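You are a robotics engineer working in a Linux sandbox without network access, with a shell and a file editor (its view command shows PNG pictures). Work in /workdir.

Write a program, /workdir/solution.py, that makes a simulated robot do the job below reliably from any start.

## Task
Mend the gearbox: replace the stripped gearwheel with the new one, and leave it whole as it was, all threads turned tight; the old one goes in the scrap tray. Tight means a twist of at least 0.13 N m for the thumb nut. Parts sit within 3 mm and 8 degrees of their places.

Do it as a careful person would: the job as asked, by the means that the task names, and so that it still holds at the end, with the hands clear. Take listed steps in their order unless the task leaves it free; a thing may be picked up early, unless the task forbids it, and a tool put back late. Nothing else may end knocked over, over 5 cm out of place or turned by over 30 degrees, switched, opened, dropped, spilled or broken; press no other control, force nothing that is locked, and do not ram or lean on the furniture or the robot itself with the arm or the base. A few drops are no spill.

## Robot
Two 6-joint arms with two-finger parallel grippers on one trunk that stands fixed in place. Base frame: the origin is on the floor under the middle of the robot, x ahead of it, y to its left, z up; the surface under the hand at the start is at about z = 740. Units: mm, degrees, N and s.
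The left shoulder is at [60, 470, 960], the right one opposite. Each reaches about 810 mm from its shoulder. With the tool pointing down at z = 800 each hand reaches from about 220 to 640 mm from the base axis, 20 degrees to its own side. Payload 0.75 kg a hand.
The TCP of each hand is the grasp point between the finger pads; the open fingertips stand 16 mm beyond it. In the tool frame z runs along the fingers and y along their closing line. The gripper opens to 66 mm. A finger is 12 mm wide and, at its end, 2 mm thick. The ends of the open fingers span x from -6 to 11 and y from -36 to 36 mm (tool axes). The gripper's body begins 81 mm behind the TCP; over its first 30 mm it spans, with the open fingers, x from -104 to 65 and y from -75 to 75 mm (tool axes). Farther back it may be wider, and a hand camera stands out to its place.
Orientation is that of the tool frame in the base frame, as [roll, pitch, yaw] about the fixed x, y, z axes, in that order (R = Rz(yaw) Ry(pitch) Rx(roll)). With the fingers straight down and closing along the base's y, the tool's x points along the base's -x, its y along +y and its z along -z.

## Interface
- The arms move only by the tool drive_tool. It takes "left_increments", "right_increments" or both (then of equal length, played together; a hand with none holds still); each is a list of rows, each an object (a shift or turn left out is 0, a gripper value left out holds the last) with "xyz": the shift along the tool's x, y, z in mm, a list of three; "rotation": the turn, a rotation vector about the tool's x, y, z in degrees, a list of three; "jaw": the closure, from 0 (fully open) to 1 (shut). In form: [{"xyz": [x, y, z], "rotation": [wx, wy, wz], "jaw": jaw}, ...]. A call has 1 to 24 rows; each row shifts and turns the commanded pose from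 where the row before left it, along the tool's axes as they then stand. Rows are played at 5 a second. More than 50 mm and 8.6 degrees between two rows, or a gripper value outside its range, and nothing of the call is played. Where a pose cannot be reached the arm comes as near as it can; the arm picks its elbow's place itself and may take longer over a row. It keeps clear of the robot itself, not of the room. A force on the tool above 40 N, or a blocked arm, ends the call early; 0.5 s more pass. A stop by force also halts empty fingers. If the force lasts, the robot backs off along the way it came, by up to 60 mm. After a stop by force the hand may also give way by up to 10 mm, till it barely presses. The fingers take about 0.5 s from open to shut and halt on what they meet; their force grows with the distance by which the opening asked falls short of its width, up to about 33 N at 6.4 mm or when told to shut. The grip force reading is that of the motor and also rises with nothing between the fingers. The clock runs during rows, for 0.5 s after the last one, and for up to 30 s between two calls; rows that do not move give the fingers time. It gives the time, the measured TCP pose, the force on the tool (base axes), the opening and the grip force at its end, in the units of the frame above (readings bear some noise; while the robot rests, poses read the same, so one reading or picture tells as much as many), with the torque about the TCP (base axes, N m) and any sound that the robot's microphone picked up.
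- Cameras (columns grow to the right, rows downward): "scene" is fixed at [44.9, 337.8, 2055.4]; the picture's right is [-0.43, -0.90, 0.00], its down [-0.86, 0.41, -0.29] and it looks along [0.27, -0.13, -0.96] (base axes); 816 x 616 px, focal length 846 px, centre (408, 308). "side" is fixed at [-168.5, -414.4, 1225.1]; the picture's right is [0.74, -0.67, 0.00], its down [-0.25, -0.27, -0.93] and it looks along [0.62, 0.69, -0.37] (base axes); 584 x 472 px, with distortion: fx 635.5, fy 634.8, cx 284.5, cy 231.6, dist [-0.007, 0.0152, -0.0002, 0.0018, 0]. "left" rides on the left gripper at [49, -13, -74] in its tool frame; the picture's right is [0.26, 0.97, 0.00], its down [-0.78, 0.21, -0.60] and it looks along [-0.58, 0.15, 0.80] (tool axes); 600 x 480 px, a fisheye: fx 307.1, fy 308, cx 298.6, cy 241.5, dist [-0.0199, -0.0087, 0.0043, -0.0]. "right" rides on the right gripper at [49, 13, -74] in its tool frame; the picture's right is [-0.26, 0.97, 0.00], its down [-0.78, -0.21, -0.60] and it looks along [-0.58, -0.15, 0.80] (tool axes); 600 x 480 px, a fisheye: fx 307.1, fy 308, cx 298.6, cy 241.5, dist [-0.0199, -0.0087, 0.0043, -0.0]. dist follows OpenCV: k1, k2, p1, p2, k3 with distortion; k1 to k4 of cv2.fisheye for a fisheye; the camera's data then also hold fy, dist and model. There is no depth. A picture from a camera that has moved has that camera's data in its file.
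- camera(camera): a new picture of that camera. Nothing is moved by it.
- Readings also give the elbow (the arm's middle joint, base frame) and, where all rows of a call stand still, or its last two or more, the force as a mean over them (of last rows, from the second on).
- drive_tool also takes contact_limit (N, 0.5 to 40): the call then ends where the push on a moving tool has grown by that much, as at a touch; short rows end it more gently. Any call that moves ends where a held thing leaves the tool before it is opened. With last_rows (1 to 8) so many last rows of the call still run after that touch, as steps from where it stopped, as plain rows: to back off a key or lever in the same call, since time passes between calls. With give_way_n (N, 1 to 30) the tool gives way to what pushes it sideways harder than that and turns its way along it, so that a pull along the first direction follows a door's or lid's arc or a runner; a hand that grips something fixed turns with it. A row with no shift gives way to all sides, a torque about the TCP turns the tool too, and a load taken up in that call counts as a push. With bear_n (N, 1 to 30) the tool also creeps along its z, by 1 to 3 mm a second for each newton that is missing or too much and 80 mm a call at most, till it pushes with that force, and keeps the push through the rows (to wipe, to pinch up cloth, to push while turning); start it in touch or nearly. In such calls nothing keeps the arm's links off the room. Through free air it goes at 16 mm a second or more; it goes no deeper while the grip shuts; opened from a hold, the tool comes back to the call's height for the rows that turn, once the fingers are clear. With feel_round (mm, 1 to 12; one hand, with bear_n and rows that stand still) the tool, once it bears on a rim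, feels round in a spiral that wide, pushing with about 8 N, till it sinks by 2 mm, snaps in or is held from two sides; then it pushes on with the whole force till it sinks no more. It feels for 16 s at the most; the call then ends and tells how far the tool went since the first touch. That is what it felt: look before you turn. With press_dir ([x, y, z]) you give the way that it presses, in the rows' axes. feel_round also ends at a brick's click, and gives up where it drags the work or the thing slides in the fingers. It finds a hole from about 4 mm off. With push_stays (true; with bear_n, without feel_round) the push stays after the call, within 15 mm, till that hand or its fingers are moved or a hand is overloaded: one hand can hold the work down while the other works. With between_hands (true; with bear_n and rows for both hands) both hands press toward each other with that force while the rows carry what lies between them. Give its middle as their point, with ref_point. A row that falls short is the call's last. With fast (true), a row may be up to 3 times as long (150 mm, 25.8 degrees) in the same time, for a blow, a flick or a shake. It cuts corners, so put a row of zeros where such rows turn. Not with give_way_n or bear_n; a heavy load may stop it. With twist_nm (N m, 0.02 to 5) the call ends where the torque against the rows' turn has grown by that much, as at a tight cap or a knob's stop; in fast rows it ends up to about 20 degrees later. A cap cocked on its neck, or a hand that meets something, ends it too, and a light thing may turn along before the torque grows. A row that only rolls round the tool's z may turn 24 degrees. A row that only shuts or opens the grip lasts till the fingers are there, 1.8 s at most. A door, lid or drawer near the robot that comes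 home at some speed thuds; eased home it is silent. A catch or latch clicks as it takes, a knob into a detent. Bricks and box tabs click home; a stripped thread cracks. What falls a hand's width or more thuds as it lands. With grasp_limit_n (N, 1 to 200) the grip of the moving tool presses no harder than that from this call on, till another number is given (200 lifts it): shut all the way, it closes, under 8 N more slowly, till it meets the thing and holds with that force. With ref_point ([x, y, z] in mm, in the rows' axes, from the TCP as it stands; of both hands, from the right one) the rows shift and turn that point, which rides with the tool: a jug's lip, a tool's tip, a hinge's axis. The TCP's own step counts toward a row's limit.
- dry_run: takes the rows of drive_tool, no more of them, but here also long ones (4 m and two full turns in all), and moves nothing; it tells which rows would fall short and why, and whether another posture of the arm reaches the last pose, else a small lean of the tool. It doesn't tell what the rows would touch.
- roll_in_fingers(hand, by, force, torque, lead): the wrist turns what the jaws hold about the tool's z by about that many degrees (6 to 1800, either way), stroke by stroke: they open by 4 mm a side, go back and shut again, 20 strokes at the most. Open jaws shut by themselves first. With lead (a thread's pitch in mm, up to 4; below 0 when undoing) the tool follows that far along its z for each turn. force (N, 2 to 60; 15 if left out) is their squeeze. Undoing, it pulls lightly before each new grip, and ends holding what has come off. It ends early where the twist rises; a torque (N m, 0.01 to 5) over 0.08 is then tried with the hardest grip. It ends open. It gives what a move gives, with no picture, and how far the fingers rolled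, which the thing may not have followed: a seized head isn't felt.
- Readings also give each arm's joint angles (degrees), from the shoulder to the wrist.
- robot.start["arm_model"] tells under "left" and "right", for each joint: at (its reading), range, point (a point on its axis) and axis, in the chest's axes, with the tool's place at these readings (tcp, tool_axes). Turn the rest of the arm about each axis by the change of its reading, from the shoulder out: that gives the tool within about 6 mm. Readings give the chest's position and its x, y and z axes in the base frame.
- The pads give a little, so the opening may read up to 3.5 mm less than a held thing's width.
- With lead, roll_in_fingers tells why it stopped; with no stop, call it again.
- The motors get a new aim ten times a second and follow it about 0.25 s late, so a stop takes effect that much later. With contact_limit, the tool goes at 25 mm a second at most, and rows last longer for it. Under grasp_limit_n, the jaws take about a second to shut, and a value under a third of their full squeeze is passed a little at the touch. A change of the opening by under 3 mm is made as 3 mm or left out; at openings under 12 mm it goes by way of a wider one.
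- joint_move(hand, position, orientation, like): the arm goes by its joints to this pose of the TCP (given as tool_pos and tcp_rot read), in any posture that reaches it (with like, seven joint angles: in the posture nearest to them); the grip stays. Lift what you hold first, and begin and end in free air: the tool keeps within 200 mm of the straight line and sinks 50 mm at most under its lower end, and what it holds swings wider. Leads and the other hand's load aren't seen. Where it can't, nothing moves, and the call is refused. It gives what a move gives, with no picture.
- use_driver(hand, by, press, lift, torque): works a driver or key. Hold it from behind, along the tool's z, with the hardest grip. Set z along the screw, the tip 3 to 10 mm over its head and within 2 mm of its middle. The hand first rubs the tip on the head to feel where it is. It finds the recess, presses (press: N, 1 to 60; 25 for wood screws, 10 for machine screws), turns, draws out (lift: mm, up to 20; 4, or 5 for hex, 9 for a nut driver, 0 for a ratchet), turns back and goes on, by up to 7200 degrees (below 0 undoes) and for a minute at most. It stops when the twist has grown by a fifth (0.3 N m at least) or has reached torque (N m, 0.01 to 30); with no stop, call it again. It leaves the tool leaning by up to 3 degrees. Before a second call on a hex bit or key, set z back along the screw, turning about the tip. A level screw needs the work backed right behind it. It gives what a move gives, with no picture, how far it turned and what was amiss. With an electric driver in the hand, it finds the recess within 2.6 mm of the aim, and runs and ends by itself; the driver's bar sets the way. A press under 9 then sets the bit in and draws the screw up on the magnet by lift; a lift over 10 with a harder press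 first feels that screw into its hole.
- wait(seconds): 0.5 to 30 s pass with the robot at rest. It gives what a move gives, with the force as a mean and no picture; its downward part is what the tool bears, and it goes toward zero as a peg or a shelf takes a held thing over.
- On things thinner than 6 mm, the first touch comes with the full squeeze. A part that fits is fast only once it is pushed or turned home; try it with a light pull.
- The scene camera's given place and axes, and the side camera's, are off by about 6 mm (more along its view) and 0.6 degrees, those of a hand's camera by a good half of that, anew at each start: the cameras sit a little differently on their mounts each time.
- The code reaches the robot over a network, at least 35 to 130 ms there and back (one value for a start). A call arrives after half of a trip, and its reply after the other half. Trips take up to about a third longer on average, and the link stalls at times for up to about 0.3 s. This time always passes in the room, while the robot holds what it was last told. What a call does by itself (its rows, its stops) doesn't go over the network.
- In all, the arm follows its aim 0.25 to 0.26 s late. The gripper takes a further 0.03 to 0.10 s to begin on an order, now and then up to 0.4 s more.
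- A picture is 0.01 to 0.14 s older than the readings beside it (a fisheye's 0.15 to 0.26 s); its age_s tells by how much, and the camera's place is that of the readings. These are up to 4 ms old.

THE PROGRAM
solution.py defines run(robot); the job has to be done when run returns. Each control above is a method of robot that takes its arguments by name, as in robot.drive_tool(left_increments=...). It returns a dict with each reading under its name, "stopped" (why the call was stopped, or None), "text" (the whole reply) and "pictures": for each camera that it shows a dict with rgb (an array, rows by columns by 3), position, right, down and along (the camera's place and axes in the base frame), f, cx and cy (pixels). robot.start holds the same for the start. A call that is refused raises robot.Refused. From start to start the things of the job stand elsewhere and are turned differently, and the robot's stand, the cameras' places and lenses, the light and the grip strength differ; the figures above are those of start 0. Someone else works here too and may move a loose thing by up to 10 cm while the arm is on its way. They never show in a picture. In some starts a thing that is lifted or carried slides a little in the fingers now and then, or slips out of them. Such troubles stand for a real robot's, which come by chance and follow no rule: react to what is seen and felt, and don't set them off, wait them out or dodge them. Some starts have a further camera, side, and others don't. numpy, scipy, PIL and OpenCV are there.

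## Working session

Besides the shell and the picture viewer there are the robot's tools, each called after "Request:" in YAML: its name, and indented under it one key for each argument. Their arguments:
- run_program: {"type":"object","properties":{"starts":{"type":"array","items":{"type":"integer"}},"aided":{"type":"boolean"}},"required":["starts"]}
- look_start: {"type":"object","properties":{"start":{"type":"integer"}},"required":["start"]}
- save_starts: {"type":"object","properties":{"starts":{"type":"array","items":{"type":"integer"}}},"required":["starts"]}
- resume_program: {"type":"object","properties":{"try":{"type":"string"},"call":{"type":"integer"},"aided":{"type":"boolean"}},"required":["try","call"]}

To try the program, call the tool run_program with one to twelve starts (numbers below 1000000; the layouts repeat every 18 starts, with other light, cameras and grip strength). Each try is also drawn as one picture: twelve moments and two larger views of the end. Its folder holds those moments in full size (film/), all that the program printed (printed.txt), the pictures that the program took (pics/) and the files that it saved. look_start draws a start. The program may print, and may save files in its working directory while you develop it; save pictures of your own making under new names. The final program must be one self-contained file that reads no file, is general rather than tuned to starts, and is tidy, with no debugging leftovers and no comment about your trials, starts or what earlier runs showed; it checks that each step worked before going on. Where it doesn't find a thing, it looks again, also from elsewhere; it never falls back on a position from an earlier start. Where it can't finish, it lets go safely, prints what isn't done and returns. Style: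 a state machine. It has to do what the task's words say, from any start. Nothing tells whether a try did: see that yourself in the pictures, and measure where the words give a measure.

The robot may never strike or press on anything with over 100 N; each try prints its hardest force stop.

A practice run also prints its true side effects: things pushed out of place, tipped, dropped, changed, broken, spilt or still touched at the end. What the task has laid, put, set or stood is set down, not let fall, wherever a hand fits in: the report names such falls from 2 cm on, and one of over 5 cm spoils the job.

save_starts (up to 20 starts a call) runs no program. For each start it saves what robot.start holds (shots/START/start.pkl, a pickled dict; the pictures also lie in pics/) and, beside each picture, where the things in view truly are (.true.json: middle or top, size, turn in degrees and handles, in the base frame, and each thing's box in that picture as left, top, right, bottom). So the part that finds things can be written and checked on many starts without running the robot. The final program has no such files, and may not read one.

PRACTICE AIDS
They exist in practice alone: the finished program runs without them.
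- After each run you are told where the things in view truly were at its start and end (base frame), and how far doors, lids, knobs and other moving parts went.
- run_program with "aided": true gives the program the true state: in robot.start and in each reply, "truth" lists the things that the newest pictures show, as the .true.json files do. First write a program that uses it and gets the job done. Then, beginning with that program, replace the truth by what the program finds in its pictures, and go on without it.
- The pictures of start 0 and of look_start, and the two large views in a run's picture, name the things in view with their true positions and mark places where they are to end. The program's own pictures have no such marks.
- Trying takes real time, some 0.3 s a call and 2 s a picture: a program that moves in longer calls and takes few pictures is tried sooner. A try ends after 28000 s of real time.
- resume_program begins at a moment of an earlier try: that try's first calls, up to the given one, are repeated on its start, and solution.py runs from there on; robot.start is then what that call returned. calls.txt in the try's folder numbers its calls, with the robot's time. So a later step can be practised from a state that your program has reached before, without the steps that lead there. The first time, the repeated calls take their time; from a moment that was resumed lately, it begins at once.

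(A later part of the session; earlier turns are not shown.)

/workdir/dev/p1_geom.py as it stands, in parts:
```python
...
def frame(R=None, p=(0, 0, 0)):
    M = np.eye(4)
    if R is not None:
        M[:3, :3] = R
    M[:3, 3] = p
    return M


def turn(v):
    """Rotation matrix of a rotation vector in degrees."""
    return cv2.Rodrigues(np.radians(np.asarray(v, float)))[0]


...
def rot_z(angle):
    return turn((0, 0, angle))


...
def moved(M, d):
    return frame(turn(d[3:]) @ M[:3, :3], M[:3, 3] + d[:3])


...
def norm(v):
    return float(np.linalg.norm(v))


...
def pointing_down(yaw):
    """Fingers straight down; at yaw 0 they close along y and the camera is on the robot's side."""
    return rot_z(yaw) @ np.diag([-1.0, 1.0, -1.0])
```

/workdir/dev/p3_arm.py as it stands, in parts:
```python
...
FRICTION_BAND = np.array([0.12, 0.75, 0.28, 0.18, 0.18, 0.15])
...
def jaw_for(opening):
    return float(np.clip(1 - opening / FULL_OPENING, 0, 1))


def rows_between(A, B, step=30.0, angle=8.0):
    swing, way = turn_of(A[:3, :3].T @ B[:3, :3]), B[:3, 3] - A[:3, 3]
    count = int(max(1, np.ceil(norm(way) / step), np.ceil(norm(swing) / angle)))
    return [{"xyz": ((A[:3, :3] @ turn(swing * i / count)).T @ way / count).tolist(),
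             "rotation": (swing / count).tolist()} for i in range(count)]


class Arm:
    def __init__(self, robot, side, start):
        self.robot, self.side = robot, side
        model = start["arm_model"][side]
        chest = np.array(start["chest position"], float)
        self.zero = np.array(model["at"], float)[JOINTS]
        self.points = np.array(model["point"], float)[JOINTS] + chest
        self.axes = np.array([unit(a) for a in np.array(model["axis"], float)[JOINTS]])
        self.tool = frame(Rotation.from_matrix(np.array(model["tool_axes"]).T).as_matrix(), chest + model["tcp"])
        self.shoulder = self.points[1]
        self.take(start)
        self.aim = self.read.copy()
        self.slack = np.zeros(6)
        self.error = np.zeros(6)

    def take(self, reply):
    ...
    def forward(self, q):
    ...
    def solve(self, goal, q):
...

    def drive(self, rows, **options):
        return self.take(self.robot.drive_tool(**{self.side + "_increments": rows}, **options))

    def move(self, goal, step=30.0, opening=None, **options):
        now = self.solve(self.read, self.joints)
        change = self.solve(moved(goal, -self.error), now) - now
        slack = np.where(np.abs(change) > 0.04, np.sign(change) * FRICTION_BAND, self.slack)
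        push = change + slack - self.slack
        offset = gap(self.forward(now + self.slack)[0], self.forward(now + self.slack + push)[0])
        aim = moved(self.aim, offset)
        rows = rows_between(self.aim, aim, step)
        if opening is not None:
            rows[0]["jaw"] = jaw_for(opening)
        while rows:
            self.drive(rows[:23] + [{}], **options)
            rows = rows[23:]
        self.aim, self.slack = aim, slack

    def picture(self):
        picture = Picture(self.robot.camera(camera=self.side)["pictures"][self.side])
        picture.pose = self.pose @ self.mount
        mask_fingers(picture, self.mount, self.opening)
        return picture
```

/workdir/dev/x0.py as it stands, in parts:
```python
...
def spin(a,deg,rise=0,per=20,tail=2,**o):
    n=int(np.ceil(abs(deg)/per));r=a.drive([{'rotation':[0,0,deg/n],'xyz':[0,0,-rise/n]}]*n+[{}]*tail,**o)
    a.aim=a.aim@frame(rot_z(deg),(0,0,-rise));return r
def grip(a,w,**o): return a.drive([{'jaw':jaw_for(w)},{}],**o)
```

Request:
resume_program:
  try: "runs/006_start0"
  call: 18
  aided: true

```text
start 0: the program ran to its end; ended at 208 s after 124 calls; force stops 0; side effects: none; picture: runs/009_start0/film.png
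truly, at the start (base frame, mm): gearbox bed middle [357.0, 122.0, 799.0], turned -65.0 degrees; idler gear middle [350.0, 137.0, 809.0], turned -65.0 degrees; gearwheel middle [414.0, 327.0, 757.0], turned 135.0 degrees; bearing bar middle [357.0, 122.0, 831.0], turned -65.0 degrees; thumb nut middle [330.0, 178.0, 843.0], turned -65.0 degrees; thumb nut middle [383.0, 66.0, 843.0], turned -65.0 degrees; stripped gearwheel middle [364.0, 106.0, 817.0], turned -65.0 degrees; scrap top [445.0, -42.0, 753.0], turned 149.0 degrees; scrap tray middle [445.0, -42.0, 760.0], turned 149.0 degrees; gearbox work board middle [388.0, 107.0, 744.0], turned -81.0 degrees; blue club t-shirt middle [514.0, -415.0, 775.0], its own corners (two of the hem, then the upper outer ends) [[539.0, -474.0, 741.0], [491.0, -424.0, 741.0], [525.0, -309.0, 741.0], [553.0, -390.0, 741.0]], the middle of its top edge [536.0, -399.0, 817.0], 17% lying open
truly, at the end (base frame, mm): gearbox bed middle [330.0, 153.0, 799.0], turned -57.0 degrees; idler gear middle [321.0, 167.0, 809.0], turned -57.0 degrees; gearwheel middle [413.0, 327.0, 757.0], turned 136.0 degrees; bearing bar middle [330.0, 153.0, 831.0], turned -56.0 degrees; thumb nut middle [296.0, 205.0, 845.0], turned -79.0 degrees; thumb nut middle [364.0, 102.0, 843.0], turned -56.0 degrees; stripped gearwheel middle [340.0, 139.0, 817.0], turned -57.0 degrees; scrap top [444.0, -42.0, 753.0], turned 149.0 degrees; gearbox work board middle [388.0, 107.0, 744.0], turned -81.0 degrees; scrap tray middle [444.0, -42.0, 760.0], turned 149.0 degrees; gearbox leaflet middle [704.0, 207.0, 873.0], turned -97.0 degrees; blue club t-shirt middle [514.0, -415.0, 775.0], its own corners (two of the hem, then the upper outer ends) [[539.0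, -474.0, 741.0], [491.0, -424.0, 741.0], [525.0, -309.0, 741.0], [553.0, -390.0, 741.0]], the middle of its top edge [536.0, -399.0, 817.0], 17% lying open
.7]
     ([311.0, 189.0, 845.0], 174.0, 0) ([350.0, 141.0, 799.0], -51.0, 0)
row 1 steps farther than a row can; nothing moved
back 77.3  w 35.8 0.0 j6 -161.6 [-61.23  -9.58 105.1 ] [-3.9 -0.8  2.3]
     ([319.0, 202.0, 845.0], -141.0, 0) ([354.0, 151.0, 799.0], -56.0, 0)
row 1 steps farther than a row can; nothing moved
back 89.2  w 36.0 0.1 j6 -163.4 [-57.29   6.68 117.  ] [ 2.4 -2.6 -1.5]
     ([317.0, 201.0, 846.0], -130.0, 2) ([352.0, 150.0, 800.0], -56.0, 2)
row 1 steps farther than a row can; nothing moved
back 100.8  w 36.0 0.1 j6 -161.9 [-67.3    2.74 103.3 ] [ 0.8 -1.5  0.9]
     ([296.0, 205.0, 845.0], -79.0, 0) ([330.0, 153.0, 799.0], -57.0, 0)
row 1 steps farther than a row can; nothing moved
back 112.4  w 36.0 0.1 j6 -162.6 [-62.19  -4.06 116.8 ] [ 2.8 -3.7 -2.7]
     ([296.0, 205.0, 845.0], -79.0, 0) ([330.0, 153.0, 799.0], -57.0, 0)
row 1 steps farther than a row can; nothing moved
back 123.9  w 36.0 0.1 j6 -162.2 [-63.85   4.22 104.4 ] [-0.9  1.7  1.6]
     ([296.0, 205.0, 845.0], -79.0, 0) ([330.0, 153.0, 799.0], -57.0, 0)
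row 1 steps farther than a row can; nothing moved
back 135.7  w 36.0 0.1 j6 -163.2 [-59.96  -5.43 116.8 ] [ 1.9 -2.3 -3.4]
     ([296.0, 205.0, 845.0], -79.0, 0) ([330.0, 153.0, 799.0], -57.0, 0)
row 1 steps farther than a row can; nothing moved
back 147.6  w 36.0 0.0 j6 -161.4 [-64.1    5.33 103.9 ] [-0.4  1.8  0.7]
     ([296.0, 205.0, 845.0], -79.0, 0) ([330.0, 153.0, 799.0], -57.0, 0)
row 1 steps farther than a row can; nothing moved
back 159.0  w 36.0 0.0 j6 -163.5 [-60.96  -4.74 117.4 ] [ 2.6 -3.2 -2.2]
     ([296.0, 205.0, 845.0], -79.0, 0) ([330.0, 153.0, 799.0], -57.0, 0)
row 1 steps farther than a row can; nothing moved
back 170.6  w 36.0 0.1 j6 -161.9 [-62.61   4.97 104.  ] [ 0.5 -0.5  1.3]
     ([296.0, 205.0, 845.0], -79.0, 0) ([330.0, 153.0, 799.0], -57.0, 0)
row 1 steps farther than a row can; nothing moved
back 182.1  w 36.0 0.1 j6 -162.6 [-64.07  -4.06 116.2 ] [ 1.5 -1.6 -3. ]
     ([296.0, 205.0, 845.0], -79.0, 0) ([330.0, 153.0, 799.0], -57.0, 0)
row 1 steps farther than a row can; nothing moved
back 193.7  w 36.0 0.0 j6 -162.3 [-57.25   2.03 108.4 ] [-1.1  2.   0.5]
     ([296.0, 205.0, 845.0], -79.0, 0) ([330.0, 153.0, 799.0], -57.0, 0)
row 1 steps farther than a row can; nothing moved
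back 205.3  w 36.0 0.1 j6 -163.3 [-65.36   0.73 113.8 ] [ 2.8 -2.2 -2.9]
up 207.4  w 36.0 0.0 j6 -161.8 [-59.04  -2.99 133.  ] [ 0.  -0.5 -4.8]
     ([296.0, 205.0, 845.0], -79.0, 0) ([330.0, 153.0, 799.0], -57.0, 0)
```

```bash
cd /workdir/runs/009_start0; grep -v 'row 1 steps' printed.txt | head -12
```

```text
start 16.7  w 66.0 0.1 j6 -87.6 [-62.43  -0.08 107.5 ] [-0.2  0.2 -5. ]
j 19.3  w 36.0 0.1 j6 -162.3 [-60.63  -0.7  109.9 ] [ 0.1  0.  -3. ]
     ([330.0, 178.0, 844.0], -101.0, 0) ([357.0, 122.0, 799.0], -65.0, 0)
back 28.8  w 36.0 0.1 j6 -161.9 [-59.4   -1.16 111.8 ] [ 2.2 -2.4 -1.7]
     ([330.0, 178.0, 845.0], -136.0, 0) ([357.0, 122.0, 799.0], -64.0, 0)
back 39.4  w 36.2 0.1 j6 -161.7 [-62.67   5.55 104.4 ] [ 3.7 -1.4  1.2]
     ([315.0, 175.0, 847.0], -165.0, 6) ([349.0, 122.0, 802.0], -63.0, 6)
back 50.9  w 36.0 0.0 j6 -163.3 [-62.18  -6.16 119.4 ] [ 0.2 -0.7  1.5]
     ([319.0, 179.0, 845.0], -120.0, 0) ([350.0, 125.0, 799.0], -60.0, 0)
back 58.4  w 36.0 0.2 j6 -174.2 [-62.95  12.52 105.2 ] [ 2.8 -2.5 -1.8]
     ([312.0, 189.0, 845.0], -112.0, 0) ([349.0, 139.0, 799.0], -53.0, 0)
back 65.5  w 36.0 0.1 j6 -175.0 [-70.22   1.67 112.7 ] [ 0.8 -1.1 -0.7]
```

```bash
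cd /workdir/dev && python3 - <<'EOF'
s=open('p3_arm.py').read()
a=s.index("    def drive(self");b=s.index("    def picture")
s=s[:a]+'''    def drive(self, rows, **options):
        """Plays rows, and keeps count of the aim and of how far each joint lags behind it."""
        for first in range(0, len(rows), 24):
            part = rows[first:first + 24]
            before = self.lag()
            self.take(self.robot.drive_tool(**{self.side + "_increments": part}, **options))
            for row in part:
                self.aim = self.aim @ frame(turn(row.get("rotation", (0, 0, 0))), row.get("xyz", (0, 0, 0)))
            self.slack = np.clip(self.slack + self.lag() - before, -FRICTION_BAND, FRICTION_BAND)
        return self.reply

    def lag(self):
        return self.solve(self.aim, self.joints) - self.solve(self.read, self.joints)

    def move(self, goal, step=30.0, opening=None, hold=2, relax=True, dead=.05, **options):
        now = self.solve(self.read, self.joints)
        change = self.solve(moved(goal, -self.error), now) - now
        aimed = self.solve(self.aim, now) + change - self.slack
        lead = np.clip(change / dead, -1, 1) * FRICTION_BAND
        beyond, rest = self.forward(aimed + lead)[0], self.forward(aimed)[0]
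        rows = rows_between(self.aim, beyond, step)
        if opening is not None:
            rows[0]["jaw"] = jaw_for(opening)
        rows += [{}] * hold
        if relax:
            rows += rows_between(beyond, rest)
        self.drive(rows, **options)
        if relax:
            self.slack = np.where(np.abs(change) > 2 * FRICTION_BAND, 0, self.slack)

'''+s[b:]
s=s.replace("self.aim = self.read.copy()","self.aim = frame(pointing_down(0), self.read[:3, 3])")
open('p3_arm.py','w').write(s)
s=open('x0.py').read()
s=s.replace("    a.aim=a.aim@frame(rot_z(deg),(0,0,-rise));return r","    return r")
open('x0.py','w').write(s)
EOF
cat > ../solution.py <<'EOF'
import sys;sys.path.insert(0,'/workdir/dev')
from x0 import *
import p3_arm
def run(robot):
    s=robot.start;rng=np.random.default_rng(0);log=[]
    for h,p in(('left',(400,110,900)),('right',(400,-30,900))):
        a=Arm(robot,h,s);B=p3_arm.FRICTION_BAND.copy()
        for name,kw,f in (('h2',dict(hold=2),1),('h1',dict(hold=1),1),('h2 .7',dict(hold=2),.7),('h2 dead',dict(hold=2,dead=.15),1)):
            p3_arm.FRICTION_BAND[:]=B*f;E=[]
            for k in range(5):
                g=frame(pointing_down(rng.uniform(-30,30)),p+rng.uniform(-15,15,3));e=[]
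                for i in range(3):
                    q0=a.solve(a.read,a.joints);a.move(g,**kw);d=gap(g,a.pose);e+=[norm(d[:2]),abs(d[2]),norm(d[3:])]
                    qg=a.solve(g,q0);log.append((h,name,i,qg-q0,a.solve(a.read,q0)-qg,a.slack,a.lag(),a.force))
                E.append(e)
            print(h,name,np.sqrt(np.mean(np.square(E),0)))
        p3_arm.FRICTION_BAND[:]=B
        a.move(frame(pointing_down(0),(350,300 if h=='left' else -300,1000)))
    pickle.dump(log,open('log.pkl','wb'))
EOF
```

```text
(no output)
```

Request:
run_program:
  starts: [3]
  aided: true

```text
start 3: the program ran to its end; ended at 182 s after 122 calls; force stops 0; side effects: none; picture: runs/010_start3/film.png
truly, at the start (base frame, mm): gearbox bed middle [337.0, 58.0, 799.0], turned -82.0 degrees; idler gear middle [335.0, 75.0, 809.0], turned -82.0 degrees; gearwheel middle [460.0, 145.0, 757.0], turned 149.0 degrees; bearing bar middle [337.0, 58.0, 831.0], turned -82.0 degrees; thumb nut middle [329.0, 120.0, 843.0], turned -82.0 degrees; thumb nut middle [346.0, -3.0, 843.0], turned -82.0 degrees; stripped gearwheel middle [340.0, 42.0, 817.0], turned -82.0 degrees; scrap top [417.0, -159.0, 753.0], turned 156.0 degrees; scrap tray middle [417.0, -159.0, 760.0], turned 156.0 degrees; gearbox work board middle [391.0, -10.0, 744.0], turned -82.0 degrees; gearbox leaflet middle [702.0, 39.0, 873.0], turned -95.0 degrees
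truly, at the end (base frame, mm): gearbox bed middle [337.0, 58.0, 799.0], turned -82.0 degrees; idler gear middle [335.0, 75.0, 809.0], turned -82.0 degrees; gearwheel middle [460.0, 145.0, 757.0], turned 149.0 degrees; bearing bar middle [337.0, 58.0, 831.0], turned -82.0 degrees; thumb nut middle [329.0, 120.0, 843.0], turned -82.0 degrees; thumb nut middle [346.0, -3.0, 843.0], turned -82.0 degrees; stripped gearwheel middle [340.0, 42.0, 817.0], turned -82.0 degrees; scrap top [417.0, -159.0, 753.0], turned 156.0 degrees; scrap tray middle [417.0, -159.0, 760.0], turned 156.0 degrees; blue club t-shirt middle [464.0, -465.0, 775.0], its own corners (two of the hem, then the upper outer ends) [[488.0, -525.0, 741.0], [441.0, -474.0, 741.0], [475.0, -359.0, 741.0], [503.0, -440.0, 741.0]], the middle of its top edge [486.0, -449.0, 817.0], 17% lying open; gearbox work board middle [391.0, -10.0, 744.0], turned -82.0 degrees
left h2 [1.86 1.92 0.33 1.11 1.33 0.12 0.82 0.81 0.24]
left h1 [1.28 2.12 0.26 0.73 1.44 0.33 0.69 1.31 0.26]
left h2 .7 [1.11 3.31 0.33 0.91 1.08 0.17 1.15 1.37 0.26]
left h2 dead [1.76 2.97 0.38 1.51 1.89 0.37 0.91 2.08 0.2 ]
right h2 [0.95 3.17 0.35 1.12 3.69 0.39 1.17 2.38 0.25]
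right h1 [1.51 4.8  0.57 1.16 3.74 0.37 0.91 2.91 0.3 ]
right h2 .7 [1.91 5.23 0.58 0.74 2.67 0.25 1.   3.19 0.29]
right h2 dead [1.17 4.26 0.48 1.16 2.26 0.34 0.82 2.64 0.27]
```

```bash
cd /workdir; ls; ls dev runs; wc -l dev/*.py
```

```text
dev
pics
runs
shots
solution.py
start0
dev:
__pycache__
ck_n0.pkl
ck_n1.pkl
fing.pkl
k0.py
p1_geom.py
p2_vision.py
p3_arm.py
t1.py
t2.py
t3.py
t4.py
t5.py
t6.py
t7.py
t8.py
t9.py
v0.py
v1.py
x0.py

runs:
002_start0
003_start13
003_start2
003_start6
003_start8
004_start3
005_start0
006_start0
007_start16
008_start0
009_start0
010_start3
   33 dev/k0.py
   81 dev/p1_geom.py
  298 dev/p2_vision.py
  106 dev/p3_arm.py
   15 dev/t1.py
   29 dev/t2.py
   10 dev/t3.py
    9 dev/t4.py
   64 dev/t5.py
    9 dev/t6.py
   25 dev/t7.py
   14 dev/t8.py
   14 dev/t9.py
   22 dev/v0.py
  115 dev/v1.py
   53 dev/x0.py
  897 total
```

```bash
cd /workdir; cat dev/p1_geom.py dev/p3_arm.py
```

```text
import cv2
import numpy as np
from scipy.spatial.transform import Rotation

# ------------------------------------------------------------------ geometry


def frame(R=None, p=(0, 0, 0)):
    M = np.eye(4)
    if R is not None:
        M[:3, :3] = R
    M[:3, 3] = p
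    return M


def turn(v):
    """Rotation matrix of a rotation vector in degrees."""
    return cv2.Rodrigues(np.radians(np.asarray(v, float)))[0]


def turn_of(R):
    return Rotation.from_matrix(R).as_rotvec(degrees=True)


def rot_z(angle):
    return turn((0, 0, angle))


def shift(x=0.0, y=0.0, z=0.0):
    return frame(p=(x, y, z))


def twist(x):
    return frame(turn(x[3:]), x[:3])


def inv(M):
    return frame(M[:3, :3].T, -M[:3, :3].T @ M[:3, 3])


def apply(M, P):
    return np.asarray(P, float) @ M[:3, :3].T + M[:3, 3]


def gap(A, B):
    """Shift and turn, in base axes, that lead from pose A to pose B."""
    return np.r_[B[:3, 3] - A[:3, 3], turn_of(B[:3, :3] @ A[:3, :3].T)]


def moved(M, d):
    return frame(turn(d[3:]) @ M[:3, :3], M[:3, 3] + d[:3])


def raised(M, height):
    return shift(z=height) @ M


def norm(v):
    return float(np.linalg.norm(v))


def unit(v):
    return np.asarray(v, float) / max(norm(v), 1e-9)


def wrap(angle, period=360.0):
    return (angle + period / 2) % period - period / 2


def heading(v):
    return float(np.degrees(np.arctan2(v[1], v[0])))


def tilt_of(M):
    return float(np.degrees(np.arccos(min(1.0, abs(M[2, 2])))))


def pointing_down(yaw):
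    """Fingers straight down; at yaw 0 they close along y and the camera is on the robot's side."""
    return rot_z(yaw) @ np.diag([-1.0, 1.0, -1.0])

from p2_vision import *
# ------------------------------------------------------------------ arms

JOINTS = [0, 1, 3, 4, 5, 6]
FRICTION_BAND = np.array([0.12, 0.75, 0.28, 0.18, 0.18, 0.15])
FULL_OPENING = 66.0


def jaw_for(opening):
    return float(np.clip(1 - opening / FULL_OPENING, 0, 1))


def rows_between(A, B, step=30.0, angle=8.0):
    swing, way = turn_of(A[:3, :3].T @ B[:3, :3]), B[:3, 3] - A[:3, 3]
    count = int(max(1, np.ceil(norm(way) / step), np.ceil(norm(swing) / angle)))
    return [{"xyz": ((A[:3, :3] @ turn(swing * i / count)).T @ way / count).tolist(),
             "rotation": (swing / count).tolist()} for i in range(count)]


class Arm:
    def __init__(self, robot, side, start):
        self.robot, self.side = robot, side
        model = start["arm_model"][side]
        chest = np.array(start["chest position"], float)
        self.zero = np.array(model["at"], float)[JOINTS]
        self.points = np.array(model["point"], float)[JOINTS] + chest
        self.axes = np.array([unit(a) for a in np.array(model["axis"], float)[JOINTS]])
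        self.tool = frame(Rotation.from_matrix(np.array(model["tool_axes"]).T).as_matrix(), chest + model["tcp"])
        self.shoulder = self.points[1]
        self.take(start)
        self.aim = frame(pointing_down(0), self.read[:3, 3])
        self.slack = np.zeros(6)
        self.error = np.zeros(6)

    def take(self, reply):
        key = self.side + "_"
        self.reply = reply
        self.read = frame(Rotation.from_euler("xyz", reply[key + "tcp_rot"], degrees=True).as_matrix(),
                          reply[key + "tool_pos"])
        self.joints = np.array(reply[key + "joint angles"], float)[JOINTS]
        self.opening = float(reply[key + "gripper_width"])
        self.force = np.array(reply.get(key + "mean force", reply[key + "force"]), float)
        return reply

    def forward(self, q):
        M, axes, points = np.eye(4), [], []
        for axis, point, angle in zip(self.axes, self.points, q - self.zero):
            axes.append(M[:3, :3] @ axis)
            points.append(apply(M, point))
            R = turn(axis * angle)
            M = M @ frame(R, point - R @ point)
        M = M @ self.tool
        axes = np.array(axes)
        return M, np.vstack([np.radians(np.cross(axes, M[:3, 3] - np.array(points))).T, axes.T])

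    def solve(self, goal, q):
        q = np.array(q, float)
        for _ in range(40):
            M, J = self.forward(q)
            d = gap(M, goal)
            if np.abs(d).max() < 0.01:
                break
            step = np.linalg.solve(J.T @ J + 0.003 * np.eye(6), J.T @ d)
            q += step * min(1.0, 15 / np.abs(step).max())
        return q

    @property
    def pose(self):
        return moved(self.read, self.error)

    def drive(self, rows, **options):
        """Plays rows, and keeps count of the aim and of how far each joint lags behind it."""
        for first in range(0, len(rows), 24):
            part = rows[first:first + 24]
            before = self.lag()
            self.take(self.robot.drive_tool(**{self.side + "_increments": part}, **options))
            for row in part:
                self.aim = self.aim @ frame(turn(row.get("rotation", (0, 0, 0))), row.get("xyz", (0, 0, 0)))
            self.slack = np.clip(self.slack + self.lag() - before, -FRICTION_BAND, FRICTION_BAND)
        return self.reply

    def lag(self):
        return self.solve(self.aim, self.joints) - self.solve(self.read, self.joints)

    def move(self, goal, step=30.0, opening=None, hold=2, relax=True, dead=.05, **options):
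        now = self.solve(self.read, self.joints)
        change = self.solve(moved(goal, -self.error), now) - now
        aimed = self.solve(self.aim, now) + change - self.slack
        lead = np.clip(change / dead, -1, 1) * FRICTION_BAND
        beyond, rest = self.forward(aimed + lead)[0], self.forward(aimed)[0]
        rows = rows_between(self.aim, beyond, step)
        if opening is not None:
            rows[0]["jaw"] = jaw_for(opening)
        rows += [{}] * hold
        if relax:
            rows += rows_between(beyond, rest)
        self.drive(rows, **options)
        if relax:
            self.slack = np.where(np.abs(change) > 2 * FRICTION_BAND, 0, self.slack)

    def picture(self):
        picture = Picture(self.robot.camera(camera=self.side)["pictures"][self.side])
        picture.pose = self.pose @ self.mount
        mask_fingers(picture, self.mount, self.opening)
        return picture
```

```bash
cd /workdir; cat dev/p2_vision.py; cat dev/x0.py; cat solution.py
```

```text
from p1_geom import *
# ------------------------------------------------------------------ pictures


class Picture:
    """One camera image with its lens model; `pose` is the camera in the frame of the caller."""

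    def __init__(self, data):
        self.rgb = np.ascontiguousarray(data["rgb"])
        self.height, self.width = self.rgb.shape[:2]
        self.focal = np.array([data["f"], data.get("fy", data["f"])], float)
        self.centre = np.array([data["cx"], data["cy"]], float)
        self.fisheye = data.get("model") == "fisheye"
        self.dist = np.asarray(data["dist"], float) if "dist" in data else np.zeros(5)
        u, _, v = np.linalg.svd(np.stack([data["right"], data["down"], data["along"]], 1))
        self.pose = frame(u @ v, data["position"])
        self.soft = cv2.GaussianBlur(np.sqrt(self.rgb.astype(np.float32) / 255), (0, 0), 0.7)
        self.blocked = np.zeros((self.height, self.width), bool)
        if self.fisheye:
            rows, cols = np.mgrid[:self.height, :self.width]
            self.blocked = np.hypot(cols - self.centre[0], rows - self.centre[1]) > 1.03 * self.focal[0]
        self._edge_maps = None

    def pixels(self, X):
        """Pixels of points given in the camera's frame."""
        k = self.dist
        if self.fisheye:
            r = np.hypot(X[..., 0], X[..., 1]) + 1e-9
            t = np.arctan2(r, X[..., 2])
            t2 = np.minimum(t * t, 2.5)
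            xy = X[..., :2] * (t * (1 + t2 * (k[0] + t2 * (k[1] + t2 * (k[2] + t2 * k[3])))) / r)[..., None]
        else:
            z = np.maximum(X[..., 2], 1.0)
            x, y = X[..., 0] / z, X[..., 1] / z
            r2 = np.minimum(x * x + y * y, 1.0)
            s = 1 + r2 * (k[0] + r2 * (k[1] + r2 * k[4]))
            xy = np.stack([x * s + 2 * k[2] * x * y + k[3] * (r2 + 2 * x * x),
                           y * s + k[2] * (r2 + 2 * y * y) + 2 * k[3] * x * y], -1)
        return xy * self.focal + self.centre

    def project(self, P):
        return self.pixels(apply(inv(self.pose), P))

    def inside(self, u, margin=3):
        return (u[..., 0] > margin) & (u[..., 0] < self.width - 1 - margin) \
            & (u[..., 1] > margin) & (u[..., 1] < self.height - 1 - margin)

    def shows(self, u):
        ok = self.inside(u)
        ok[ok] = ~self.blocked[u[ok][:, 1].astype(int), u[ok][:, 0].astype(int)]
        return ok

    def edge_maps(self):
        """Softened edge strength for eight directions of the edge's normal."""
        if self._edge_maps is None:
            gx, gy = cv2.Sobel(self.soft, cv2.CV_32F, 1, 0) / 8, cv2.Sobel(self.soft, cv2.CV_32F, 0, 1) / 8
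            maps = []
            for a in np.arange(8) * np.pi / 8:
                g = np.linalg.norm(gx * float(np.cos(a)) + gy * float(np.sin(a)), axis=2)
                g = cv2.GaussianBlur(cv2.dilate(np.minimum(g / 0.06, 1), np.ones((3, 3))), (0, 0), 1.2)
                g[self.blocked] = 0.25
                maps.append(g)
            self._edge_maps = np.array(maps)
        return self._edge_maps


def nearest_edges(image, u, normal, reach):
    """Distance along each normal to the likeliest edge, and that edge's strength."""
    steps = np.arange(-reach - 1, reach + 1.01, 0.5)
    along = normal[:, ::-1] * (1, -1)
    profile = 0
    for side in (-1.2, 0.0, 1.2):
        q = (u[:, None] + steps[None, :, None] * normal[:, None] + side * along[:, None]).astype(np.float32)
        profile = profile + cv2.remap(image, q[..., 0], q[..., 1], cv2.INTER_LINEAR,
                                      borderMode=cv2.BORDER_REPLICATE) / 3
    profile = profile.reshape(len(u), len(steps), -1)
    g = np.linalg.norm(profile[:, 2:] - profile[:, :-2], axis=2)
    steps = steps[1:-1]
    peak = (g[:, 1:-1] >= g[:, 2:]) & (g[:, 1:-1] > g[:, :-2])
    merit = np.where(peak, np.sqrt(g[:, 1:-1]) * np.exp(-0.5 * (steps[1:-1] / (0.7 * reach)) ** 2), 0)
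    k, i = merit.argmax(1) + 1, np.arange(len(u))
    a, b, c = g[i, k - 1], g[i, k], g[i, k + 1]
    found = merit.max(1) > 0
    distance = steps[k] + 0.25 * (a - c) / np.minimum(a - 2 * b + c, -1e-9)
    return np.where(found, distance, 0), np.where(found, b, 0)


# ------------------------------------------------------------------ solids and their outlines


class Solid:
    """An upright box (half = two half sides) or cylinder (half = radius).

    top, foot and side weigh its edges in a fit; with all of them 0 it only hides things.
    """

    def __init__(self, x, y, z0, z1, half, top=1.0, foot=0.0, side=0.0):
        self.at = np.array([x, y, 0.0])
        self.z0, self.z1, self.half = z0, z1, half
        self.round = np.isscalar(half)
        self.side = side
        self.rims = [self._rim(z, w) for z, w in ((z1, top), (z0, foot)) if w]

    @staticmethod
    def _line(a, b, weight, count):
        t = (np.arange(count) + 0.5) / count
        return np.c_[a + t[:, None] * (b - a), np.tile(unit(b - a), (count, 1)), np.full(count, weight)]

    def _rim(self, z, weight):
        middle = self.at + (0, 0, z)
        if self.round:
            count = int(np.clip(3 * self.half, 12, 48))
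            a = np.arange(count) * 2 * np.pi / count
            return np.c_[middle + self.half * np.c_[np.cos(a), np.sin(a), 0 * a],
                         -np.sin(a), np.cos(a), 0 * a, np.full(count, weight)]
        corners = [middle + (i * self.half[0], j * self.half[1], 0) for i, j in ((1, 1), (-1, 1), (-1, -1), (1, -1))]
        return np.vstack([self._line(a, b, weight, int(np.clip(norm(b - a) / 3, 6, 48)))
                          for a, b in zip(corners, corners[1:] + corners[:1])])

    def outline(self, eye):
        """Rows of point, tangent and weight."""
        parts = list(self.rims)
        if self.side and self.round:
            e = (eye - self.at)[:2]
            for sign in (1, -1):
                a = np.arctan2(e[1], e[0]) + sign * np.arccos(min(1.0, self.half / max(norm(e), 1e-6)))
                o = self.at + self.half * np.array([np.cos(a), np.sin(a), 0])
                parts.append(self._line(o + (0, 0, self.z0), o + (0, 0, self.z1), self.side,
                                        max(2, int((self.z1 - self.z0) / 2.5))))
        return parts

    def hides(self, eye, P, skin=0.4):
        if self.z1 - self.z0 <= 2 * skin:
            return np.zeros(len(P), bool)
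        D = P - eye
        D = np.where(np.abs(D) < 1e-9, 1e-9, D)
        e = eye - self.at
        a, b = (self.z0 + skin - e[2]) / D[:, 2], (self.z1 - skin - e[2]) / D[:, 2]
        enter, leave = np.minimum(a, b), np.maximum(a, b)
        if self.round:
            aa, bb = (D[:, :2] ** 2).sum(1), D[:, :2] @ e[:2]
            root = bb * bb - aa * (e[:2] @ e[:2] - (self.half - skin) ** 2)
            span = np.sqrt(np.maximum(root, 0))
            enter = np.maximum(enter, (-bb - span) / aa)
            leave = np.where(root > 0, np.minimum(leave, (-bb + span) / aa), -1)
        else:
            for i in (0, 1):
                a, b = (skin - self.half[i] - e[i]) / D[:, i], (self.half[i] - skin - e[i]) / D[:, i]
                enter, leave = np.maximum(enter, np.minimum(a, b)), np.minimum(leave, np.maximum(a, b))
        return (enter < leave) & (enter < 1) & (leave > 0)


def seen_outline(picture, solids, pose, others=()):
    """The outline points of a body that neither it nor the other (solids, pose) bodies hide."""
    eye = (inv(pose) @ picture.pose)[:3, 3]
    rows = np.vstack([part for solid in solids for part in solid.outline(eye)])
    keep = np.ones(len(rows), bool)
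    for body, place, skin in [(solids, pose, 0.4)] + [(s, p, -1.0) for s, p in others]:
        there = inv(place) @ pose
        P, e = apply(there, rows[:, :3]), apply(there, eye)
        for solid in body:
            keep &= ~solid.hides(e, P, skin)
    return rows[keep]


def outline_pixels(picture, rows, pose):
    M = inv(picture.pose) @ pose
    u = picture.pixels(apply(M, rows[:, :3]))
    t = picture.pixels(apply(M, rows[:, :3] + 0.2 * rows[:, 3:6])) - u
    t /= np.linalg.norm(t, axis=1)[:, None] + 1e-12
    return u, t[:, ::-1] * (1, -1)


def edge_jacobian(picture, rows, pose, u, normal):
    M = inv(picture.pose) @ pose
    return np.stack([((picture.pixels(apply(M @ twist(e * 0.01), rows[:, :3])) - u) * normal).sum(1) / 0.01
                     for e in np.eye(6)], 1)


def refine(picture, solids, pose, prior, spread, others=(), reaches=(7, 5, 3.5, 2.5, 2, 2)):
    """Pulls a body's outline onto the picture's edges. Gives its pose and the share that matches.

    `spread` (mm and degrees, in the body's axes) tells how far it may plausibly lie from `prior`.
    """
    hold = np.diag(1 / np.asarray(spread, float) ** 2)
    score = 0.0
    for reach in reaches:
        rows = seen_outline(picture, solids, pose, others)
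        u, normal = outline_pixels(picture, rows, pose)
        ok = picture.shows(u)
        if ok.sum() < 12:
            return pose, 0.0
        rows, u, normal = rows[ok], u[ok], normal[ok]
        distance, strength = nearest_edges(picture.soft, u, normal, reach)
        trust = rows[:, 6] * np.clip(strength / 0.04, 0, 1)
        J = edge_jacobian(picture, rows, pose, u, normal)
        back = inv(pose) @ prior
        back = np.r_[back[:3, 3], turn_of(back[:3, :3])]
        x = np.zeros(6)
        for _ in range(6):
            w = trust / (1 + ((distance - J @ x) / (0.25 * reach)) ** 2)
            x = np.linalg.solve(J.T @ (w[:, None] * J) + hold, J.T @ (w * distance) + hold @ back)
        pose = pose @ twist(x)
        score = (trust * np.exp(-0.5 * ((distance - J @ x) / 0.8) ** 2)).sum() / (rows[:, 6].sum() + 3)
    return pose, float(score)


def slide(picture, solids, pose, radius, others=()):
    """Shifts a body across the view, by up to `radius` pixels, to where its outline meets most edges."""
    rows = seen_outline(picture, solids, pose, others)
    u, normal = outline_pixels(picture, rows, pose)
    ok = picture.inside(u)
    if ok.sum() < 12:
        return 0.0, pose
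    rows, u, normal = rows[ok], u[ok], normal[ok]
    maps = np.pad(picture.edge_maps(), ((0, 0), (radius, radius), (radius, radius)), constant_values=0.25)
    bins = np.round(np.arctan2(normal[:, 1], normal[:, 0]) / np.pi * 8).astype(int) % 8
    votes = np.zeros((2 * radius + 1, 2 * radius + 1), np.float32)
    for (x, y), k, w in zip(np.round(u).astype(int), bins, rows[:, 6]):
        votes += w * maps[k, y:y + 2 * radius + 1, x:x + 2 * radius + 1]
    row, col = np.unravel_index(votes.argmax(), votes.shape)
    X = apply(inv(picture.pose) @ pose, rows[:, :3])
    J = np.stack([(picture.pixels(X @ turn(e * 0.01).T) - u).ravel() / 0.01 for e in np.eye(3)], 1)
    swing = np.linalg.lstsq(J, np.tile((col - radius, row - radius), len(u)), rcond=None)[0]
    return votes.max() / rows[:, 6].sum(), picture.pose @ frame(turn(swing)) @ inv(picture.pose) @ pose


def locate(picture, solids, guess, spread, others=(), radius=0, yaws=(0,), heights=(0,), tries=3):
    """Best fit near a guess; with a radius, a coarse search comes first."""
    starts = []
    if radius:
        starts = [slide(picture, solids, guess @ frame(rot_z(yaw), (0, 0, dz)), radius, others)
                  for yaw in yaws for dz in heights]
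        starts = [pose for _, pose in sorted(starts, key=lambda s: -s[0])[:tries]]
    fits = [refine(picture, solids, start, guess, spread, others) for start in [guess] + starts]
    return max(fits, key=lambda fit: fit[1])


# ------------------------------------------------------------------ fingers

# Silhouette edges of a finger in tool axes, y counted outward from its gripping face:
# the tip, the edge away from the camera and the outer ridge.
FINGER_EDGES = np.array([[(6.3, 0.3, 16.4), (-1.2, 0.3, 16.0)],
                         [(-2.8, 0.5, 13.9), (-20.8, 5.3, -35.9)],
                         [(8.0, 2.6, 14.0), (16.0, 19.3, -24.7)]])
FINGER_SHAPE = np.array([(-30, 8, -62), (-2.1, 0.2, 16), (7.6, 1.2, 16.4), (16, 19, -24), (21, 26, -36),
                         (18, 46, -50), (0, 70, -75), (-30, 40, -70)], float)


def on_finger(points, side, opening):
    return np.asarray(points, float) * (1, side, 1) + (0, side * opening / 2, 0)


def finger_outline(opening):
    return np.vstack([Solid._line(*on_finger(edge, side, opening), 1.0, count)
                      for side in (-1, 1) for edge, count in zip(FINGER_EDGES, (10, 22, 20))])


def mask_fingers(picture, mount, opening):
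    mask = np.zeros((picture.height, picture.width), np.uint8)
    for side in (-1, 1):
        corners = on_finger(FINGER_SHAPE, side, opening)
        border = np.vstack([np.linspace(a, b, 8) for a, b in zip(corners, np.roll(corners, -1, 0))])
        cv2.fillPoly(mask, [np.round(picture.pixels(apply(inv(mount), border))).astype(np.int32)], 1)
    picture.blocked = picture.blocked | (cv2.dilate(mask, np.ones((7, 7))) > 0)


def fit_mount(views, mount):
    """The hand camera's true place on its gripper, from (picture, opening) views of the fingers."""
    shades = [np.minimum(picture.soft.max(2), 0.6) for picture, _ in views]
    outlines = [finger_outline(opening) for _, opening in views]
    grid = np.stack(np.meshgrid(*[np.arange(-10, 10.1, 1.0)] * 3), -1).reshape(-1, 1, 3)
    votes = 0
    for (picture, _), shade, rows in zip(views, shades, outlines):
        strength = np.hypot(cv2.Sobel(shade, cv2.CV_32F, 1, 0), cv2.Sobel(shade, cv2.CV_32F, 0, 1))
        strength = cv2.GaussianBlur(np.minimum(strength, 0.4), (0, 0), 1.5)
        u = picture.pixels(apply(inv(mount), rows[::2, :3] - grid)).astype(np.float32)
        votes = votes + cv2.remap(strength, u[..., 0], u[..., 1], cv2.INTER_LINEAR).sum(1)
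    x = np.r_[grid[votes.argmax(), 0], 0, 0, 0]
    hold = np.diag(1 / np.array([3, 3, 3, 0.25, 0.25, 0.25]) ** 2)
    for reach in (4, 3, 2, 2):
        Js, ds, ws = [], [], []
        for (picture, _), shade, rows in zip(views, shades, outlines):
            picture.pose = moved(mount, x)
            u, normal = outline_pixels(picture, rows, np.eye(4))
            distance, strength = nearest_edges(shade, u, normal, reach)
            Js.append(np.stack([((picture.pixels(apply(inv(moved(mount, x + e * 0.01)), rows[:, :3])) - u)
                                 * normal).sum(1) / 0.01 for e in np.eye(6)], 1))
            ds.append(distance)
            ws.append(np.clip(strength / 0.05, 0, 1))
        J, distance, trust = np.vstack(Js), np.concatenate(ds), np.concatenate(ws)
        step = np.zeros(6)
        for _ in range(5):
            w = trust / (1 + ((distance - J @ step) / (0.25 * reach)) ** 2)
            step = np.linalg.solve(J.T @ (w[:, None] * J) + hold, J.T @ (w * distance) - hold @ x)
        x = x + step
    return moved(mount, x), float(np.mean(trust * (np.abs(distance - J @ step) < 1)))

from p3_arm import *
import pickle
np.set_printoptions(precision=2,suppress=True,linewidth=200)
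def nominal(h):
    s=1 if h=='left' else -1
    al=unit([-0.5765,0.153*s,0.8025]);r=np.array([0.2565*s,0.9665,0]);r=unit(r-al*(r@al))
    return frame(np.stack([r,np.cross(al,r),al],1),(48.3,-12.85*s,-74.05))
BED=[Solid(0,0,0,8,(78,36)),Solid(0,0,46,49,(72,30)),Solid(-17,0,50,60,22,top=0)]
BAR=[Solid(0,0,77,87,(73,10.9),foot=.5),Solid(17,0,87,87,2.6,.5),Solid(-17,0,87,87,2.6,.5)]
GEAR=[Solid(17,0,60,70,25,top=0)]
def NUT(x): return [Solid(x,0,87,101,13,1,.3,.5)]
def truth(r):
    T={}
    for t in r.get('truth',[]): T.setdefault(t['name'],[]).append(t)
    return T
def show(r,names):
    T=truth(r);return [(n,t['centre'],t['yaw'],t['tilt']) for n in names for t in T.get(n,[])]
def setup(robot):
    s=robot.start;A={}
    for h in('left','right'):
        a=A[h]=Arm(robot,h,s);a.mount=fit_mount([(Picture(robot.camera(camera=h)['pictures'][h]),a.opening)],nominal(h))[0]
    b=truth(robot.camera(camera='scene'))['gearbox bed'][0]
    return A,frame(rot_z(b['yaw']),b['centre'][:2]+[749])
def fix(a,G,S,radius=0,others=()):
    p=a.picture()
    M,sc=locate(p,S,G,(8,8,8,4,4,4),others,radius,(-4,0,4) if radius>20 else (0,),(-8,0,8) if radius>20 else (0,))
    true=G@inv(M)@a.pose;old=a.error;a.error=gap(a.read,true)
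    print('  fix %.2f err'%sc,a.error,'chg',a.error-old,'in box',(inv(G)@true)[:3,3])
    p.pose=true@a.mount
    return p
def servo(a,goal,n=3,tol=.6):
    for i in range(n):
        a.move(goal);d=gap(goal,a.pose);print('  move off',d,a.force,a.reply['stopped'] or '')
        if norm(d[:2])<tol and abs(d[2])<1.2:break
def txt(r): return ' | '.join(l for l in r['text'].split('\n') if not l.startswith(('left_','right_','chest')))
def draw(p,S,M,others=(),im=None,col=(0,255,0)):
    im=p.rgb.copy() if im is None else im
    rows=seen_outline(p,S,M,others);u=outline_pixels(p,rows,M)[0]
    for x in u[p.shows(u)]: cv2.circle(im,tuple(np.round(x*8).astype(int)),5,col,-1,cv2.LINE_AA,3)
    return im
def save(name,A,**kw):
    rb=A['left'].robot
    for a in A.values(): a.robot=None
    pickle.dump((A,kw),open('/workdir/dev/ck_%s.pkl'%name,'wb'))
    for a in A.values(): a.robot=rb
def load(name,robot):
    A,kw=pickle.load(open('/workdir/dev/ck_%s.pkl'%name,'rb'))
    for a in A.values(): a.robot=robot
    return A,kw
def spin(a,deg,rise=0,per=20,tail=2,**o):
    n=int(np.ceil(abs(deg)/per));r=a.drive([{'rotation':[0,0,deg/n],'xyz':[0,0,-rise/n]}]*n+[{}]*tail,**o)
    return r
def grip(a,w,**o): return a.drive([{'jaw':jaw_for(w)},{}],**o)
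import sys;sys.path.insert(0,'/workdir/dev')
from x0 import *
import p3_arm
def run(robot):
    s=robot.start;rng=np.random.default_rng(0);log=[]
    for h,p in(('left',(400,110,900)),('right',(400,-30,900))):
        a=Arm(robot,h,s);B=p3_arm.FRICTION_BAND.copy()
        for name,kw,f in (('h2',dict(hold=2),1),('h1',dict(hold=1),1),('h2 .7',dict(hold=2),.7),('h2 dead',dict(hold=2,dead=.15),1)):
            p3_arm.FRICTION_BAND[:]=B*f;E=[]
            for k in range(5):
                g=frame(pointing_down(rng.uniform(-30,30)),p+rng.uniform(-15,15,3));e=[]
                for i in range(3):
                    q0=a.solve(a.read,a.joints);a.move(g,**kw);d=gap(g,a.pose);e+=[norm(d[:2]),abs(d[2]),norm(d[3:])]
                    qg=a.solve(g,q0);log.append((h,name,i,qg-q0,a.solve(a.read,q0)-qg,a.slack,a.lag(),a.force))
                E.append(e)
            print(h,name,np.sqrt(np.mean(np.square(E),0)))
        p3_arm.FRICTION_BAND[:]=B
        a.move(frame(pointing_down(0),(350,300 if h=='left' else -300,1000)))
    pickle.dump(log,open('log.pkl','wb'))
```

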